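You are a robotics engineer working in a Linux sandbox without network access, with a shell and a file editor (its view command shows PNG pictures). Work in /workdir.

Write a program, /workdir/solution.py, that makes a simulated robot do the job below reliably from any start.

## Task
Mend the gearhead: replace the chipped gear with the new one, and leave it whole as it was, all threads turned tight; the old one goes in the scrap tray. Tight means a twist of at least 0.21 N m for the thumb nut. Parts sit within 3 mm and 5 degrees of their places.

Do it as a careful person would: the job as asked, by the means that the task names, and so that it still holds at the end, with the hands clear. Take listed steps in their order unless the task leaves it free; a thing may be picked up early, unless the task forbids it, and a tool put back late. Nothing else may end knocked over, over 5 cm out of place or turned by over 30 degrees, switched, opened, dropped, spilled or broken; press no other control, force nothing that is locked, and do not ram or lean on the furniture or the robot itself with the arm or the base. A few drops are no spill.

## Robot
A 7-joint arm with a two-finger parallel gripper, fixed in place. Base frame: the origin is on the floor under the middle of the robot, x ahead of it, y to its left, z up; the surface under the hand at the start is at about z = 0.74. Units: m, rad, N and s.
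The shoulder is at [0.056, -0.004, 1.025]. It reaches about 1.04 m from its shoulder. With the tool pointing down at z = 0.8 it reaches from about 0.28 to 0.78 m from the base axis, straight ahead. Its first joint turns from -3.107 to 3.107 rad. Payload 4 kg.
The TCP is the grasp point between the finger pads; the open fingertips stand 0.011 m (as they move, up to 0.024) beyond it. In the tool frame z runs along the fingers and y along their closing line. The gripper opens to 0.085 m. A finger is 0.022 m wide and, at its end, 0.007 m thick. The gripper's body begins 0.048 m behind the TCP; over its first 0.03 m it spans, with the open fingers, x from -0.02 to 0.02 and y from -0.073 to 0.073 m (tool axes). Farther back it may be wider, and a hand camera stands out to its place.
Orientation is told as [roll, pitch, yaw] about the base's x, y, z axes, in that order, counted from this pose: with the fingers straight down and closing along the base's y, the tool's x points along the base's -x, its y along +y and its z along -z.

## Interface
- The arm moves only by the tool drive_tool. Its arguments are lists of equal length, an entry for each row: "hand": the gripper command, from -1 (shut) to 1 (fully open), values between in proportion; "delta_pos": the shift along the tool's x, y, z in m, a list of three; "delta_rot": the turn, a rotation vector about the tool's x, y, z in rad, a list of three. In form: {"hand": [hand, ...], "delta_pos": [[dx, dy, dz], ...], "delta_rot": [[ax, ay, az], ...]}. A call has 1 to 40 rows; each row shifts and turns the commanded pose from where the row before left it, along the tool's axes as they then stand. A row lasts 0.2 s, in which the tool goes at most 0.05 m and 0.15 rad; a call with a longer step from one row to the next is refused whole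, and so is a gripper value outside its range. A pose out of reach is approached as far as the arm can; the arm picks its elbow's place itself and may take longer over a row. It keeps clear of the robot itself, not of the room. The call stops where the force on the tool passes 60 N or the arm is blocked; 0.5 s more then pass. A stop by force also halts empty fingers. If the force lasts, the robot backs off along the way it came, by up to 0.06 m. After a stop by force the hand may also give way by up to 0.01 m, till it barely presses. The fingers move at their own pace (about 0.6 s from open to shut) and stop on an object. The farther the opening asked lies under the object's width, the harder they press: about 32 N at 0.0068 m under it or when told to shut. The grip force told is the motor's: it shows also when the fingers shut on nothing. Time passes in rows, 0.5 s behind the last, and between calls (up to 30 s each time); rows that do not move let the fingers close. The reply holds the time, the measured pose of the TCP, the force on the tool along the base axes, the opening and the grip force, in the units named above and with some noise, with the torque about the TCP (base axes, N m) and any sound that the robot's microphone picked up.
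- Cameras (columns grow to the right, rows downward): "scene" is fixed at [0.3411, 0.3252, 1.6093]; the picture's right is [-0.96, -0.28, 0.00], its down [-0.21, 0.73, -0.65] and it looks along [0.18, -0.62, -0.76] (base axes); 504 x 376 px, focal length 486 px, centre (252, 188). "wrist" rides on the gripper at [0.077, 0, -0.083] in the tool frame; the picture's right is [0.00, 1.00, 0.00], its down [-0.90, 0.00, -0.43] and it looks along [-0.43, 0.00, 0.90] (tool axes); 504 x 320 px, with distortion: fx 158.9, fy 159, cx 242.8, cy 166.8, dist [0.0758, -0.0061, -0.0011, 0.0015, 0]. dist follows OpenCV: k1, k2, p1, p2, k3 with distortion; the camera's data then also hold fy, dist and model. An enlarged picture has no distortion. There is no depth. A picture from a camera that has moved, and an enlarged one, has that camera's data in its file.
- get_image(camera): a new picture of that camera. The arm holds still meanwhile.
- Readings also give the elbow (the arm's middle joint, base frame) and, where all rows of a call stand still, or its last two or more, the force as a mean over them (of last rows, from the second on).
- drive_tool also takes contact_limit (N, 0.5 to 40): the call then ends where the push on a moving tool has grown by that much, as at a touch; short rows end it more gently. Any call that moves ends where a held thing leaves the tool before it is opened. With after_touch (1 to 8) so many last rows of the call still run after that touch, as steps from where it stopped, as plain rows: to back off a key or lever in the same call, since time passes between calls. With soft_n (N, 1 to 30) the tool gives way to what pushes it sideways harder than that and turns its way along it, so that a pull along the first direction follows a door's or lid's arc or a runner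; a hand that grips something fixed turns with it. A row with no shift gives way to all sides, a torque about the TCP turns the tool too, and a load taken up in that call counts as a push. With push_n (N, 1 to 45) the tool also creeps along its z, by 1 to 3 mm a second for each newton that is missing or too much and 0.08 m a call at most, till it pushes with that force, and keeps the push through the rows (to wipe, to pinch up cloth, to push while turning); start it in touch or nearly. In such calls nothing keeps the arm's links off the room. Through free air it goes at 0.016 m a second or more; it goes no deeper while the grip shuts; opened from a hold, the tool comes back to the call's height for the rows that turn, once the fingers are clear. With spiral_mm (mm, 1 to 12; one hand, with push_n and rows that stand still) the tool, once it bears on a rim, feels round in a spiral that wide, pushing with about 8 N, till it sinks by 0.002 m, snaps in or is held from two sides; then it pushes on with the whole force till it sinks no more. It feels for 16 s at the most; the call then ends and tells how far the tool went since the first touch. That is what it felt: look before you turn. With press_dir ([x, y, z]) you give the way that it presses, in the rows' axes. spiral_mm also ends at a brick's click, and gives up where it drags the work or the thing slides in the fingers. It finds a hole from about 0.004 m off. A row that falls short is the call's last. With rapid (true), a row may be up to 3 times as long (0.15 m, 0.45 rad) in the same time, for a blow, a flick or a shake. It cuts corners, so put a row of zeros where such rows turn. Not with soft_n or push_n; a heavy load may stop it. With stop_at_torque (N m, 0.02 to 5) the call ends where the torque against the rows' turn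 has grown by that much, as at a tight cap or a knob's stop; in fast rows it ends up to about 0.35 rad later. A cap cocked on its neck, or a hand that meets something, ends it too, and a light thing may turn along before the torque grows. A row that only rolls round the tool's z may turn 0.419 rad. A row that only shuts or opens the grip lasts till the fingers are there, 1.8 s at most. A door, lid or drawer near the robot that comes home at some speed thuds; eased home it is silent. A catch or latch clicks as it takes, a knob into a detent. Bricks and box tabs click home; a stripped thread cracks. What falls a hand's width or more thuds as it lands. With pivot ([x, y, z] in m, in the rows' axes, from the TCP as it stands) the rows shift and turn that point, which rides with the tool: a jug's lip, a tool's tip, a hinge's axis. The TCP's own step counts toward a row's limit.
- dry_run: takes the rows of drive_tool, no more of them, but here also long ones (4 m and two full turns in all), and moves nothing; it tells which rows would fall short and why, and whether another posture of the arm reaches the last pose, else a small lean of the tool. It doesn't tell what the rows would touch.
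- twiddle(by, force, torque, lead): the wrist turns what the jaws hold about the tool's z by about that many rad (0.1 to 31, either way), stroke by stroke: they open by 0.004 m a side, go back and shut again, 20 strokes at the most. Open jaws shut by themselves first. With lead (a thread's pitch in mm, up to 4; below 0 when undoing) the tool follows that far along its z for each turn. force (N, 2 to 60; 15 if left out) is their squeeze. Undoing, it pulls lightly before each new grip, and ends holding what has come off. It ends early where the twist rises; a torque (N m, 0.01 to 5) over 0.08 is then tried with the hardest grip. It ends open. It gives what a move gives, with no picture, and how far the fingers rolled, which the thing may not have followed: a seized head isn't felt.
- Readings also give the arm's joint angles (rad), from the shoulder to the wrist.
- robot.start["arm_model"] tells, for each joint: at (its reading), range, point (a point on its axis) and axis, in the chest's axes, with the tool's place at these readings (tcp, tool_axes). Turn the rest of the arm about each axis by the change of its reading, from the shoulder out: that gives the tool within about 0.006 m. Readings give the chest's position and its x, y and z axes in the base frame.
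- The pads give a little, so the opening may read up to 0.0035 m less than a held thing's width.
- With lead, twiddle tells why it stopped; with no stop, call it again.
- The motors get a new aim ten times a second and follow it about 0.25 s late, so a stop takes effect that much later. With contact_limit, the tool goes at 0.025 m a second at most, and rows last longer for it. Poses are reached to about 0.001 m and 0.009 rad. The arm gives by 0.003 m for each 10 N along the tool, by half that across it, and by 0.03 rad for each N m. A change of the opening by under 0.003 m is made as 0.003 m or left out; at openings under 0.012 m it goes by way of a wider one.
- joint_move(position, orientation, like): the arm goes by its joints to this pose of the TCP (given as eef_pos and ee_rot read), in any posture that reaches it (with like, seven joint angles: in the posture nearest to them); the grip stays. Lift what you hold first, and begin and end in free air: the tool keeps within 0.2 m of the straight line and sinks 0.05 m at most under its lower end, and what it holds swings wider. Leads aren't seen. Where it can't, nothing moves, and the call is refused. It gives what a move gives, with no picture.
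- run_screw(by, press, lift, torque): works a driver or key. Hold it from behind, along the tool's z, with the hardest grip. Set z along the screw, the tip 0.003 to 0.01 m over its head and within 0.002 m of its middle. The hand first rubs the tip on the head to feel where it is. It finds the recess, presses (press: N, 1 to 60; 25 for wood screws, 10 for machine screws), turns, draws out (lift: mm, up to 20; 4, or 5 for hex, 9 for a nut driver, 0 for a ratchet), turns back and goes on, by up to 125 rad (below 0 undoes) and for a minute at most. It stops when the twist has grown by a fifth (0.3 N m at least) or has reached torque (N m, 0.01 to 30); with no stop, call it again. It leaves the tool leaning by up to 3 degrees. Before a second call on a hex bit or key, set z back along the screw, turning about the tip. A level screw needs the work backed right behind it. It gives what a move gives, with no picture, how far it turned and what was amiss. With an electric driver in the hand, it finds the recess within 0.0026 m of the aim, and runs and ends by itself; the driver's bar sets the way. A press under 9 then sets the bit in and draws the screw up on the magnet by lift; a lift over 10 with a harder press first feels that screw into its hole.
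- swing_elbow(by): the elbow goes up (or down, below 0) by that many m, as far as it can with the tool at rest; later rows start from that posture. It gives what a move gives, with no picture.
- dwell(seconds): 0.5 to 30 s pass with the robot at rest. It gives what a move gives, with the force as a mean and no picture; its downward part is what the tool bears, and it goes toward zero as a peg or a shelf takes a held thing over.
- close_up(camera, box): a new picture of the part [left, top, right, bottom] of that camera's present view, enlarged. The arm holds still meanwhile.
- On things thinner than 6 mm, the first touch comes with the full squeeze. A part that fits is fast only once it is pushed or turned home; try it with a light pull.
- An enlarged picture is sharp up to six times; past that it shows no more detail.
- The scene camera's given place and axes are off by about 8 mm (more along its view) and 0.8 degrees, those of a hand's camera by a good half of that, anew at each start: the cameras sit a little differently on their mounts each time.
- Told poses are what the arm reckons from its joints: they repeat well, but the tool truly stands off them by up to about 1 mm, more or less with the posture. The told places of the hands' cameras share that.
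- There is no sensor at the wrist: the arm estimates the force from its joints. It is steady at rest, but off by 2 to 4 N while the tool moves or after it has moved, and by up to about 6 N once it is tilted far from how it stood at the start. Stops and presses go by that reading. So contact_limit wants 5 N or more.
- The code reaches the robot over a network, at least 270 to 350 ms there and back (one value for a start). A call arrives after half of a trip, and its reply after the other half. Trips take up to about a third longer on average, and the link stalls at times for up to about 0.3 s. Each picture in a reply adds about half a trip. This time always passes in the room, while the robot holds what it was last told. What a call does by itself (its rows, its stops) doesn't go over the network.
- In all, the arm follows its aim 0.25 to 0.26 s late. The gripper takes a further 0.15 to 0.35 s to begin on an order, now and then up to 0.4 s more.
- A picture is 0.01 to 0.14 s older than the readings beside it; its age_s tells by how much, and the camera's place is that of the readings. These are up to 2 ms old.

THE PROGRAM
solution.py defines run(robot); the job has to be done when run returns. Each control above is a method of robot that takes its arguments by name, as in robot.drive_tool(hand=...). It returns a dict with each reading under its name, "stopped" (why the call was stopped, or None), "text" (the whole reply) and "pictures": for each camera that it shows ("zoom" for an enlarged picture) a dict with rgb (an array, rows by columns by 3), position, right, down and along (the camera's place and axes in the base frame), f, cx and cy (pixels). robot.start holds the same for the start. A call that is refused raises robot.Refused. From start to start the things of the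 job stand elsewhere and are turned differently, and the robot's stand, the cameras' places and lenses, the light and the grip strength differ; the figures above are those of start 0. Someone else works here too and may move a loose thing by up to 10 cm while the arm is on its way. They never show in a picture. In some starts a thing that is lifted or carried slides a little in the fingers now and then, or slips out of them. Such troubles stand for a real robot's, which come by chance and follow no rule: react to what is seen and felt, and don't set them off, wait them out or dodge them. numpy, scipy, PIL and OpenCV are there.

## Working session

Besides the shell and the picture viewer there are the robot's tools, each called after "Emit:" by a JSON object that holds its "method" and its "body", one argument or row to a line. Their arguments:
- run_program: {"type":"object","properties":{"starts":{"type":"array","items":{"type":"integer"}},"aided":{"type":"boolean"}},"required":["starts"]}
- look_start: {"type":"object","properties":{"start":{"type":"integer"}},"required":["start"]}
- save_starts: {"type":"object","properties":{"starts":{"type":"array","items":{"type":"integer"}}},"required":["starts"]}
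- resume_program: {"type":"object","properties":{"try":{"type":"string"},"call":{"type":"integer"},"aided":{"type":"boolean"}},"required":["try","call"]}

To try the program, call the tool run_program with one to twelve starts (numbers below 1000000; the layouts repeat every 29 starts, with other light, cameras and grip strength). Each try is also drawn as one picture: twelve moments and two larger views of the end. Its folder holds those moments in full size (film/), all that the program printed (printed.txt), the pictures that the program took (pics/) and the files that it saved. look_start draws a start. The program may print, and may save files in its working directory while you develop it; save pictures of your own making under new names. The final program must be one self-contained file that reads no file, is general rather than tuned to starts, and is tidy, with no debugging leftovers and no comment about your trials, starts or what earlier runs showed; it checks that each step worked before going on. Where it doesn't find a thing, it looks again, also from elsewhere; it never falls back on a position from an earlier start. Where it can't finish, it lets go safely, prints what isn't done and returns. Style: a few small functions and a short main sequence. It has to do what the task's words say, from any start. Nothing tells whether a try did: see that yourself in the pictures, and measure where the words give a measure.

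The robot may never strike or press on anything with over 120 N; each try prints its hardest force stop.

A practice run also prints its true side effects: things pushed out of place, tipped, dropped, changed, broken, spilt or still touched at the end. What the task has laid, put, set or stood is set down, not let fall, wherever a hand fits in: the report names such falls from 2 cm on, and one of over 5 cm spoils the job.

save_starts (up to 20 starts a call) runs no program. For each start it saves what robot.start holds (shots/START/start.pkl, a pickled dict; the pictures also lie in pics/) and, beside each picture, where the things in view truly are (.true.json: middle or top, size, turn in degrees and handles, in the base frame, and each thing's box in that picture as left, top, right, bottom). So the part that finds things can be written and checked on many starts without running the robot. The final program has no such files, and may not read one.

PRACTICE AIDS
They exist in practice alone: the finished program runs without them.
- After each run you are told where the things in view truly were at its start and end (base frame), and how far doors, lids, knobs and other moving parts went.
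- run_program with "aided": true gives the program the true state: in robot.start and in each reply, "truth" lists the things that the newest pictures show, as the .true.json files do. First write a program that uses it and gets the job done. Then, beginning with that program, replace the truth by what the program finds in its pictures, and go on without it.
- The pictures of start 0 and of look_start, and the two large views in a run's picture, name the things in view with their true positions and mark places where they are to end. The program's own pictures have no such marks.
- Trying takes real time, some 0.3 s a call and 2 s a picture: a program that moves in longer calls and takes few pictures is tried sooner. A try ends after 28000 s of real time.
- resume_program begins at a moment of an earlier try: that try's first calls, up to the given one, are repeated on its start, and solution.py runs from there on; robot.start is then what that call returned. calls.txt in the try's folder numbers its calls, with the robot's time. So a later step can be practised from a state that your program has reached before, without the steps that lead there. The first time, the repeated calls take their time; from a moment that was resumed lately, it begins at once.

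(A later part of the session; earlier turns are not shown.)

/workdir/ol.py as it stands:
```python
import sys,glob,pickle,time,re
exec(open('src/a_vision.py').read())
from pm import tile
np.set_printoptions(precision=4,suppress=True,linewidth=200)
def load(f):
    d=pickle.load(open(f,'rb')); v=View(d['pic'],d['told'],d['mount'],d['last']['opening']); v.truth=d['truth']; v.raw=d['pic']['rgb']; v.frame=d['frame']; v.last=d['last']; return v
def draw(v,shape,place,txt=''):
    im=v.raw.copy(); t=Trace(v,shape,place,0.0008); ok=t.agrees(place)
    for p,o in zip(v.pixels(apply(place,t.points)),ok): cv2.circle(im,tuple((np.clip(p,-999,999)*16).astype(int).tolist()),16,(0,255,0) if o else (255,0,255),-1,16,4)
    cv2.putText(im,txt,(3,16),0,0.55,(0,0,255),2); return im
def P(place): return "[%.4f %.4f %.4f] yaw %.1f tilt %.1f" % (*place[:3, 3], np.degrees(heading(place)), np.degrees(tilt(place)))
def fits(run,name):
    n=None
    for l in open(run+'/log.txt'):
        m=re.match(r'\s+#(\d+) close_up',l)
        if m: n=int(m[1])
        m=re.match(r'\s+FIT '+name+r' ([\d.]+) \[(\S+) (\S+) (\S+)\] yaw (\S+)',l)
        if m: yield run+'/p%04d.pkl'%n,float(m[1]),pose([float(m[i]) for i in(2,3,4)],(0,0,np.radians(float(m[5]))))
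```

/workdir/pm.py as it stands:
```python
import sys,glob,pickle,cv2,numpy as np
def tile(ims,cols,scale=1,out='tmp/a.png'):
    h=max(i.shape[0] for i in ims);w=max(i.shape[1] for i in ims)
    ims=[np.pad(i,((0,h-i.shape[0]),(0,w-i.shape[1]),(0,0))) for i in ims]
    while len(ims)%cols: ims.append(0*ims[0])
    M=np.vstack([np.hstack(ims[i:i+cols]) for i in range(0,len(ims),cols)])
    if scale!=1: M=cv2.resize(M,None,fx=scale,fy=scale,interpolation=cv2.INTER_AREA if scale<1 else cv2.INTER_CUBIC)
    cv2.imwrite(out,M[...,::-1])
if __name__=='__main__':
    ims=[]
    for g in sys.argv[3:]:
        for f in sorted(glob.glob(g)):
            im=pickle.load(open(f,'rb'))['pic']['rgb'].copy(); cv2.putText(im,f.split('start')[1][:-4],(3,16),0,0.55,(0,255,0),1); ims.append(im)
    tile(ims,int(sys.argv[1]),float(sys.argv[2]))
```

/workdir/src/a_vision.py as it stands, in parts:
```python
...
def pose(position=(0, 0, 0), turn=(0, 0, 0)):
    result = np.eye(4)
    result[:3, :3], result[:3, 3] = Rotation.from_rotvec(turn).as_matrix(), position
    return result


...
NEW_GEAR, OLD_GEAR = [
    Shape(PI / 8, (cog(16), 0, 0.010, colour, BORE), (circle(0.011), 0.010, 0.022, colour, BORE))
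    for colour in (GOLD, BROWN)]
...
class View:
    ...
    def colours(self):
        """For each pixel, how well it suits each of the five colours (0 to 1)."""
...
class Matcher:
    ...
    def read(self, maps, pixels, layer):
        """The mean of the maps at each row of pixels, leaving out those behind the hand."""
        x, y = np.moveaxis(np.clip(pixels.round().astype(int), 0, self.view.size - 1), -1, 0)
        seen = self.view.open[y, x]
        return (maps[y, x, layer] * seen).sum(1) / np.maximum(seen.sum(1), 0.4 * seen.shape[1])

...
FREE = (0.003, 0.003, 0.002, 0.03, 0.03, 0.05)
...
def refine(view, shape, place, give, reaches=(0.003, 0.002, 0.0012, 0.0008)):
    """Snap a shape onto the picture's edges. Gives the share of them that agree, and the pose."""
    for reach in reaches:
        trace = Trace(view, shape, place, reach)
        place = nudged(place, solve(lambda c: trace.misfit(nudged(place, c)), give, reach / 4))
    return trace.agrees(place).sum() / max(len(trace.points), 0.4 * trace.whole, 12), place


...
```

View /workdir/tmp/a.png

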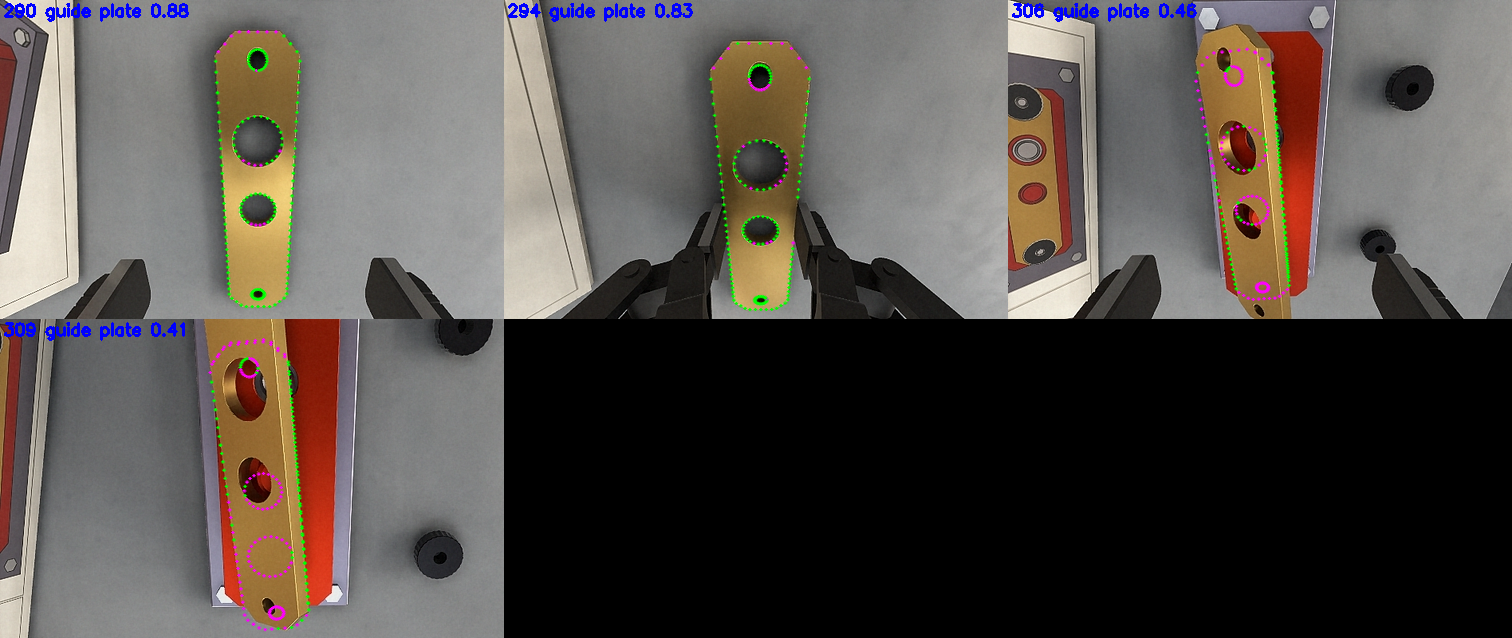

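```bash
cd /workdir; sed -n '/> locate new gear/,$p' runs/011_start62/log.txt | cut -c1-200 | head -24; python3 - <<'E'
from ol import *
fs=sorted(glob.glob('runs/011_start62/p00*.pkl'))[7:13]
ims=[]
for f in fs[:3]:
    v=load(f); c=v.colours(); ims+= [v.raw,(np.dstack([c[...,2],c[...,3],c[...,4]])*255).astype('u1')]
tile(ims,2,1)
E
```

```text
> locate new gear t 43.2 call 19
  #20 drive 16 t 47.8 [0.1052, -0.5027, 1.0597] [0.002, -0.004, 0.78] F [-1.0, 0.0, -1.2] o 0.0 g 29.2 j7 -0.831   
> guesses new gear t 47.8 call 20
  #21 close_up [138, 44, 348, 177]
< guesses ['[0.2077 -0.6292 0.7391] yaw -142.7 tilt 0.0', '[0.2107 -0.6142 0.7391] yaw -127.3 tilt 0.0', '[0.1987 -0.6082 0.7391] yaw -142.7 tilt 0.0']
> observe new gear t 47.8 call 21
  #22 close_up [132, 90, 216, 143]
   FIT new gear 0.19 [0.2022 -0.6338 0.7437] yaw 35.2 tilt 1.7 | truth [ 0.203 -0.376] foot 0.74 yaw -140.0 tilt 0 err [  -0.8 -257.8] cpu 0.7
< observe None
> observe new gear t 47.8 call 22
  #23 close_up [136, 95, 220, 149]
   FIT new gear 0.22 [0.2058 -0.6146 0.7323] yaw -119.4 tilt 1.7 | truth [ 0.203 -0.376] foot 0.74 yaw -140.0 tilt 0 err [   2.8 -238.6] cpu 0.4
   FIT new gear 0.22 [0.2027 -0.6138 0.7391] yaw -119.8 tilt 0.0 | truth [ 0.203 -0.376] foot 0.74 yaw -140.0 tilt 0 err [  -0.3 -237.8] cpu 0.1
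< observe None
> observe new gear t 47.8 call 23
  #24 close_up [142, 94, 226, 147]
   FIT new gear 0.19 [0.2096 -0.6154 0.7361] yaw -136.0 tilt 2.0 | truth [ 0.203 -0.376] foot 0.74 yaw -140.0 tilt 0 err [   6.6 -239.4] cpu 0.5
   FIT new gear 0.17 [0.2070 -0.6151 0.7391] yaw -140.8 tilt 0.0 | truth [ 0.203 -0.376] foot 0.74 yaw -140.0 tilt 0 err [   4.  -239.1] cpu 0.1
< observe None
  #25 drive 4 t 53.5 [0.2281, -0.5788, 1.0606] [0.005, 0.002, 0.784] F [-0.4, 0.3, -0.3] o 0.0 g 29.1 j7 -1.028   
> guesses new gear t 53.5 call 25
  #26 close_up [93, 19, 326, 167]
< guesses ['[0.1992 -0.6086 0.7391] yaw -142.7 tilt 0.0', '[0.1872 -0.6866 0.7391] yaw -127.3 tilt 0.0', '[0.3702 -0.6956 0.7391] yaw -142.7 tilt 0.0']
> observe new gear t 53.5 call 26
```

View /workdir/tmp/a.png

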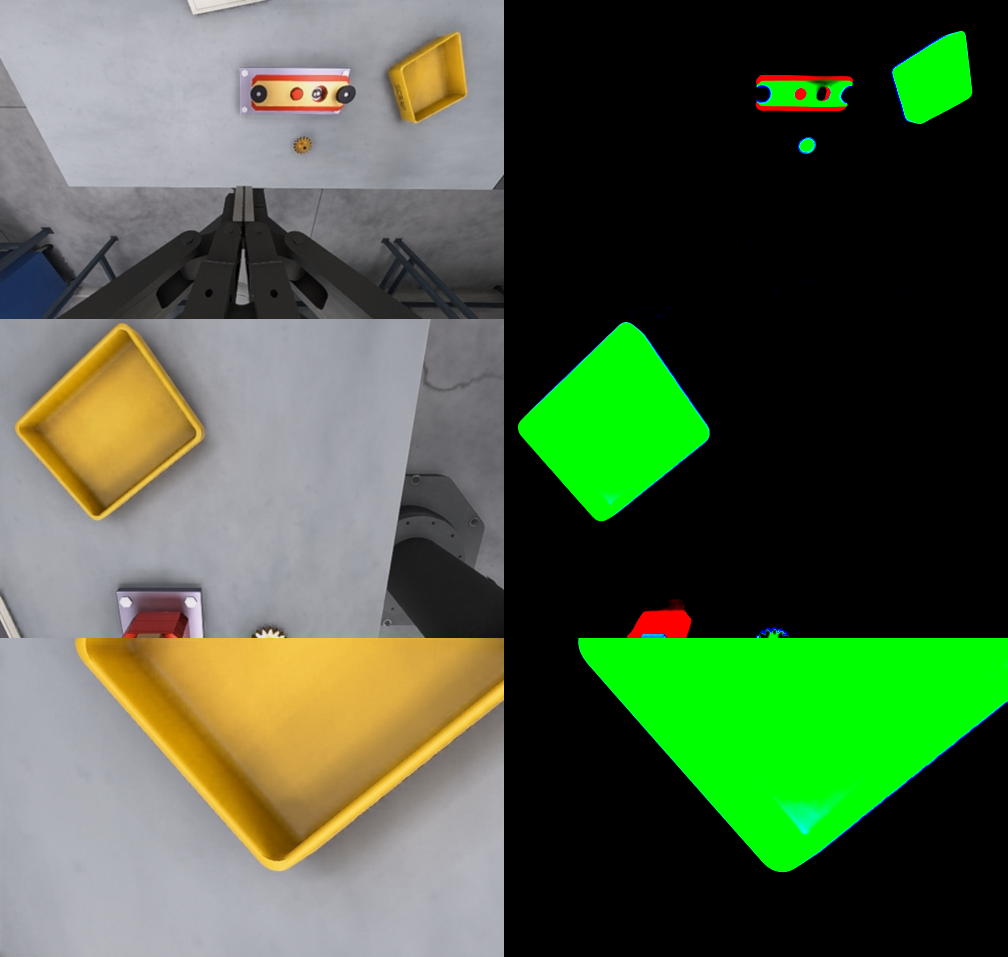

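```bash
cd /workdir; sed -n '/> locate new gear/,$p' runs/011_start62/log.txt | grep -E "guesses \[|#.*drive|FIT.*truth \[ 0.203.*err \[ *-?[0-9]{1,2}\.[0-9]* +-?[0-9]{1,2}\.[0-9]* *\]" | cut -c1-200; python3 - <<'E'
from ol import *
import re
L=open('runs/011_start62/log.txt').read().split('\n')
ns=[int(re.match(r'\s+#(\d+)',L[i+1])[1]) for i,l in enumerate(L) if l.startswith('> guesses')]
print(ns)
ims=[]
for n in (ns[4],ns[5],ns[14]):
    v=load('runs/011_start62/p%04d.pkl'%n); c=v.colours(); ims+= [v.raw,(np.dstack([c[...,2],c[...,3],c[...,4]])*255).astype('u1')]
tile(ims,2,1)
E
```

```text
  #20 drive 16 t 47.8 [0.1052, -0.5027, 1.0597] [0.002, -0.004, 0.78] F [-1.0, 0.0, -1.2] o 0.0 g 29.2 j7 -0.831   
< guesses ['[0.2077 -0.6292 0.7391] yaw -142.7 tilt 0.0', '[0.2107 -0.6142 0.7391] yaw -127.3 tilt 0.0', '[0.1987 -0.6082 0.7391] yaw -142.7 tilt 0.0']
  #25 drive 4 t 53.5 [0.2281, -0.5788, 1.0606] [0.005, 0.002, 0.784] F [-0.4, 0.3, -0.3] o 0.0 g 29.1 j7 -1.028   
< guesses ['[0.1992 -0.6086 0.7391] yaw -142.7 tilt 0.0', '[0.1872 -0.6866 0.7391] yaw -127.3 tilt 0.0', '[0.3702 -0.6956 0.7391] yaw -142.7 tilt 0.0']
  #30 drive 7 t 59.6 [-0.0288, -0.5977, 1.0598] [0.0, -0.004, 0.784] F [-0.3, 0.8, -0.6] o 0.0 g 29.7 j7 -0.597   
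< guesses ['[0.0933 -0.5937 0.7391] yaw -142.7 tilt 0.0', '[0.0843 -0.6687 0.7391] yaw -127.3 tilt 0.0', '[0.0873 -0.6057 0.7391] yaw -135.0 tilt 0.0']
  #35 drive 4 t 65.6 [0.094, -0.6028, 1.0595] [0.003, 0.002, 0.784] F [-0.6, -0.5, -0.3] o 0.0 g 28.8 j7 -0.801   
< guesses ['[0.2048 -0.6721 0.7391] yaw -127.3 tilt 0.0', '[0.1928 -0.6871 0.7391] yaw -142.7 tilt 0.0', '[0.1928 -0.6661 0.7391] yaw -135.0 tilt 0.0']
  #40 drive 8 t 72.1 [0.2469, -0.361, 1.0587] [-0.002, 0.005, 0.784] F [-0.4, 0.5, -1.7] o 0.0 g 29.3 j7 -1.251   
< guesses ['[0.2020 -0.3797 0.7391] yaw -142.7 tilt 0.0', '[0.3010 -0.4877 0.7391] yaw -135.0 tilt 0.0', '[0.1960 -0.3917 0.7391] yaw -127.3 tilt 0.0']
   FIT new gear 0.96 [0.2016 -0.3788 0.7406] yaw -140.1 tilt 2.0 | truth [ 0.203 -0.376] foot 0.74 yaw -140.0 tilt 0 err [-1.4 -2.8] cpu 0.7
   FIT new gear 0.97 [0.2020 -0.3785 0.7391] yaw -140.1 tilt 0.0 | truth [ 0.203 -0.376] foot 0.74 yaw -140.0 tilt 0 err [-1.  -2.5] cpu 0.1
   FIT new gear 0.93 [0.2016 -0.3785 0.7403] yaw -140.0 tilt 1.7 | truth [ 0.203 -0.376] foot 0.74 yaw -140.0 tilt 0 err [-1.4 -2.5] cpu 0.4
   FIT new gear 0.95 [0.2019 -0.3785 0.7391] yaw -140.1 tilt 0.0 | truth [ 0.203 -0.376] foot 0.74 yaw -140.0 tilt 0 err [-1.1 -2.5] cpu 0.1
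  #45 drive 7 t 78.8 [0.202, -0.3789, 0.822] [0.0, 0.0, 0.693] F [0.6, 1.3, 0.1] o 0.0852 g 0.0 j7 -1.192   
   FIT new gear 0.29 [0.1987 -0.3751 0.7308] yaw -127.4 tilt 1.6 | truth [ 0.203 -0.376] foot 0.74 yaw -140.0 tilt 0 err [-4.3  0.9] cpu 0.2
   FIT new gear 0.28 [0.1962 -0.3794 0.7391] yaw -131.0 tilt 0.0 | truth [ 0.203 -0.376] foot 0.74 yaw -140.0 tilt 0 err [-6.8 -3.4] cpu 0.1
  #47 drive 1 t 80.8 [0.2022, -0.3792, 0.8221] [0.0, 0.0, 0.693] F [0.7, 1.2, 0.1] o 0.0852 g 0.1 j7 -1.194   
   FIT new gear 0.35 [0.2018 -0.3750 0.7266] yaw -134.7 tilt 5.0 | truth [ 0.203 -0.376] foot 0.74 yaw -140.0 tilt 0 err [-1.2  1. ] cpu 0.3
   FIT new gear 0.24 [0.1969 -0.3786 0.7391] yaw -127.6 tilt 0.0 | truth [ 0.203 -0.376] foot 0.74 yaw -140.0 tilt 0 err [-6.1 -2.6] cpu 0.1
  #49 drive 9 t 84.4 [0.3887, -0.5025, 1.0606] [-0.002, -0.002, 0.785] F [-0.2, -0.1, -1.6] o 0.0852 g 0.0 j7 -1.344   
< guesses ['[0.3105 -0.4281 0.7391] yaw -142.7 tilt 0.0', '[0.3765 -0.3741 0.7391] yaw -127.3 tilt 0.0', '[0.2925 -0.4161 0.7391] yaw -135.0 tilt 0.0']
   FIT new gear 0.15 [0.2937 -0.4209 0.7470] yaw 44.8 tilt 0.6 | truth [ 0.203 -0.376] foot 0.74 yaw -140.0 tilt 0 err [ 90.7 -44.9] cpu 0.6
  #54 drive 8 t 91.0 [0.3876, -0.2192, 1.0596] [-0.005, 0.0, 0.787] F [-0.5, 1.5, -0.6] o 0.0852 g 0.0 j7 -1.77   
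< guesses []
  #56 drive 6 t 93.7 [0.5293, -0.3615, 1.0602] [0.0, -0.002, 0.787] F [0.6, 0.9, 0.1] o 0.0852 g 0.0 j7 -1.696   
< guesses []
  #58 drive 8 t 96.7 [0.5281, -0.0785, 1.0604] [-0.005, 0.0, 0.785] F [-1.0, 0.2, 0.1] o 0.0852 g 0.1 j7 -2.21   
< guesses []
  #60 drive 5 t 99.6 [0.6228, -0.203, 1.0601] [-0.002, -0.002, 0.787] F [-0.6, 0.3, -1.3] o 0.0852 g 0.0 j7 -2.019   
< guesses []
  #62 drive 16 t 104.2 [0.1056, -0.5033, 1.0606] [-0.003, 0.002, 2.36] F [0.9, 0.7, 0.5] o 0.0852 g 0.1 j7 0.634   
< guesses ['[0.1957 -0.3832 0.7391] yaw -142.7 tilt 0.0', '[0.2017 -0.3952 0.7391] yaw -142.7 tilt 0.0', '[0.1987 -0.6082 0.7391] yaw -135.0 tilt 0.0']
   FIT new gear 0.35 [0.1992 -0.3875 0.7473] yaw 40.4 tilt 4.2 | truth [ 0.203 -0.376] foot 0.74 yaw -140.0 tilt 0 err [ -3.8 -11.5] cpu 0.6
   FIT new gear 0.31 [0.1997 -0.3817 0.7404] yaw 46.4 tilt 5.3 | truth [ 0.203 -0.376] foot 0.74 yaw -140.0 tilt 0 err [-3.3 -5.7] cpu 0.4
   FIT new gear 0.26 [0.1997 -0.3828 0.7391] yaw 45.8 tilt 0.0 | truth [ 0.203 -0.376] foot 0.74 yaw -140.0 tilt 0 err [-3.3 -6.8] cpu 0.1
  #67 drive 4 t 109.9 [0.2281, -0.58, 1.0593] [-0.002, -0.005, 2.356] F [-0.1, 0.2, -0.6] o 0.0852 g 0.1 j7 0.445   
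< guesses ['[0.1992 -0.6086 0.7391] yaw -142.7 tilt 0.0', '[0.1842 -0.6836 0.7391] yaw -135.0 tilt 0.0', '[0.1842 -0.6056 0.7391] yaw -142.7 tilt 0.0']
  #72 drive 7 t 117.4 [-0.0274, -0.5989, 1.0602] [-0.002, 0.0, 2.356] F [0.2, 1.1, -1.7] o 0.0852 g 0.1 j7 0.883   
< guesses ['[0.0933 -0.5877 0.7391] yaw -142.7 tilt 0.0', '[0.0873 -0.6687 0.7391] yaw -135.0 tilt 0.0', '[0.0933 -0.6027 0.7391] yaw -142.7 tilt 0.0']
  #77 drive 4 t 124.3 [0.0934, -0.603, 1.0605] [0.0, 0.002, 2.355] F [0.4, 0.8, -1.1] o 0.0852 g 0.1 j7 0.674   
< guesses ['[0.0818 -0.6661 0.7391] yaw -127.3 tilt 0.0', '[0.1898 -0.6871 0.7391] yaw -127.3 tilt 0.0', '[0.1898 -0.6721 0.7391] yaw -142.7 tilt 0.0']
  #82 drive 8 t 131.3 [0.2466, -0.3627, 1.0603] [0.0, 0.0, 2.355] F [-0.2, -0.2, -0.4] o 0.0852 g 0.1 j7 0.234   
< guesses ['[0.2050 -0.3797 0.7391] yaw -142.7 tilt 0.0', '[0.2170 -0.3857 0.7391] yaw -127.3 tilt 0.0', '[0.2710 -0.4697 0.7391] yaw -142.7 tilt 0.0']
   FIT new gear 0.94 [0.2026 -0.3781 0.7379] yaw -139.9 tilt 0.9 | truth [ 0.203 -0.376] foot 0.74 yaw -140.0 tilt 0 err [-0.4 -2.1] cpu 0.5
   FIT new gear 0.94 [0.2031 -0.3782 0.7391] yaw -140.1 tilt 0.0 | truth [ 0.203 -0.376] foot 0.74 yaw -140.0 tilt 0 err [ 0.1 -2.2] cpu 0.1
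   FIT new gear 0.95 [0.2027 -0.3782 0.7377] yaw -140.0 tilt 0.6 | truth [ 0.203 -0.376] foot 0.74 yaw -140.0 tilt 0 err [-0.3 -2.2] cpu 0.5
   FIT new gear 0.93 [0.2031 -0.3782 0.7391] yaw -140.1 tilt 0.0 | truth [ 0.203 -0.376] foot 0.74 yaw -140.0 tilt 0 err [ 0.1 -2.2] cpu 0.1
  #87 drive 13 t 139.8 [0.2038, -0.3792, 0.822] [0.0, 0.0, 0.701] F [-0.6, 1.5, -0.1] o 0.0852 g 0.0 j7 -1.155   
   FIT new gear 0.26 [0.1995 -0.3824 0.7360] yaw -142.6 tilt 3.2 | truth [ 0.203 -0.376] foot 0.74 yaw -140.0 tilt 0 err [-3.5 -6.4] cpu 0.2
   FIT new gear 0.27 [0.1979 -0.3825 0.7391] yaw -143.4 tilt 0.0 | truth [ 0.203 -0.376] foot 0.74 yaw -140.0 tilt 0 err [-5.1 -6.5] cpu 0.1
  #89 drive 1 t 141.7 [0.2035, -0.3781, 0.8218] [0.0, -0.002, 0.701] F [-0.5, 1.8, -0.1] o 0.0852 g 0.1 j7 -1.155   
   FIT new gear 0.31 [0.1984 -0.3760 0.7306] yaw -128.3 tilt 2.4 | truth [ 0.203 -0.376] foot 0.74 yaw -140.0 tilt 0 err [-4.6  0. ] cpu 0.3
   FIT new gear 0.25 [0.1964 -0.3781 0.7391] yaw -132.3 tilt 0.0 | truth [ 0.203 -0.376] foot 0.74 yaw -140.0 tilt 0 err [-6.6 -2.1] cpu 0.1
  #91 drive 18 t 147.0 [0.3889, -0.5025, 1.0592] [-0.004, 0.002, 2.353] F [0.8, 0.8, -0.3] o 0.0852 g 0.1 j7 0.12   
< guesses ['[0.2745 -0.4191 0.7391] yaw -127.3 tilt 0.0', '[0.3615 -0.3741 0.7391] yaw -135.0 tilt 0.0', '[0.2925 -0.4281 0.7391] yaw -142.7 tilt 0.0']
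   FIT new gear 0.16 [0.2817 -0.4212 0.7483] yaw -127.2 tilt 1.2 | truth [ 0.203 -0.376] foot 0.74 yaw -140.0 tilt 0 err [ 78.7 -45.2] cpu 0.6
   FIT new gear 0.17 [0.2825 -0.4173 0.7467] yaw -139.3 tilt 5.8 | truth [ 0.203 -0.376] foot 0.74 yaw -140.0 tilt 0 err [ 79.5 -41.3] cpu 0.6
  #96 drive 8 t 153.4 [0.3876, -0.22, 1.0592] [0.004, 0.007, 2.358] F [-0.3, 0.2, -1.0] o 0.0852 g 0.1 j7 -0.286   
< guesses []
  #98 drive 6 t 156.2 [0.5299, -0.3615, 1.0589] [0.002, 0.0, 2.358] F [-0.2, 0.1, -0.2] o 0.0852 g 0.1 j7 -0.236   
< guesses []
  #100 drive 8 t 159.3 [0.5297, -0.0781, 1.0593] [0.002, 0.005, 2.358] F [-0.4, 1.0, -0.8] o 0.0852 g 0.0 j7 -0.764   
< guesses []
  #102 drive 5 t 161.8 [0.6228, -0.2026, 1.059] [-0.001, -0.004, 2.356] F [-0.1, 1.4, -0.9] o 0.0852 g 0.0 j7 -0.552   
< guesses []
[21, 26, 31, 36, 41, 50, 55, 57, 59, 61, 63, 68, 73, 78, 83, 92, 97, 99, 101, 103]
```

View /workdir/tmp/a.png

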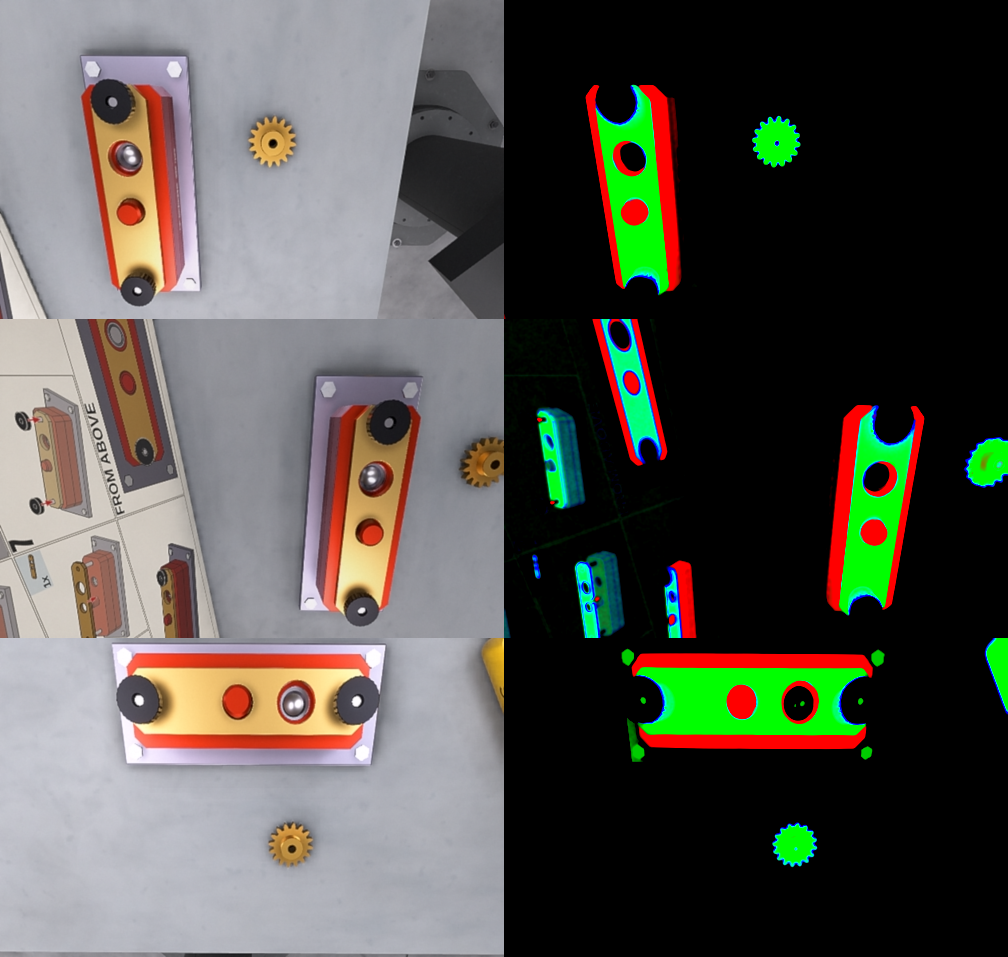

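```bash
cd /workdir; python3 - <<'E'
from ol import *
ims=[]
for n in (46,88):
    v=load('runs/011_start62/p%04d.pkl'%n); c=v.colours(); ims+= [v.raw,(np.dstack([c[...,2],c[...,3],c[...,4]])*255).astype('u1')]
    g=pose((0.2020,-0.3785,0.7391),(0,0,np.radians(-140)))
    q,p=refine(v,NEW_GEAR,g,FREE); print(q,P(p)); ims.append(draw(v,NEW_GEAR,p))
    for x,y in ((252,130),(252,110),(230,170),(300,130),(20,20)): print(v.raw[y,x],c[y,x])
tile(ims,3,1)
E
```

```text
0.9805194805194806 [0.2022 -0.3775 0.7403] yaw -140.1 tilt 0.5
[136  76   9] [0.     0.     0.4074 0.5926 0.    ]
[238 227 166] [0.6922 0.     0.     1.     0.    ]
[234 232 230] [1. 0. 0. 0. 0.]
[235 232 224] [1. 0. 0. 0. 0.]
[118 120 127] [1. 0. 0. 0. 0.]
0.987012987012987 [0.2022 -0.3776 0.7402] yaw -140.1 tilt 0.6
[157  89  14] [0.     0.     0.3808 0.6192 0.    ]
[146  88  21] [0.     0.     0.0613 0.9387 0.    ]
[247 243 242] [1.    0.    0.    0.203 0.   ]
[246 243 222] [1.     0.     0.     0.3895 0.    ]
[126 128 135] [1. 0. 0. 0. 0.]
```

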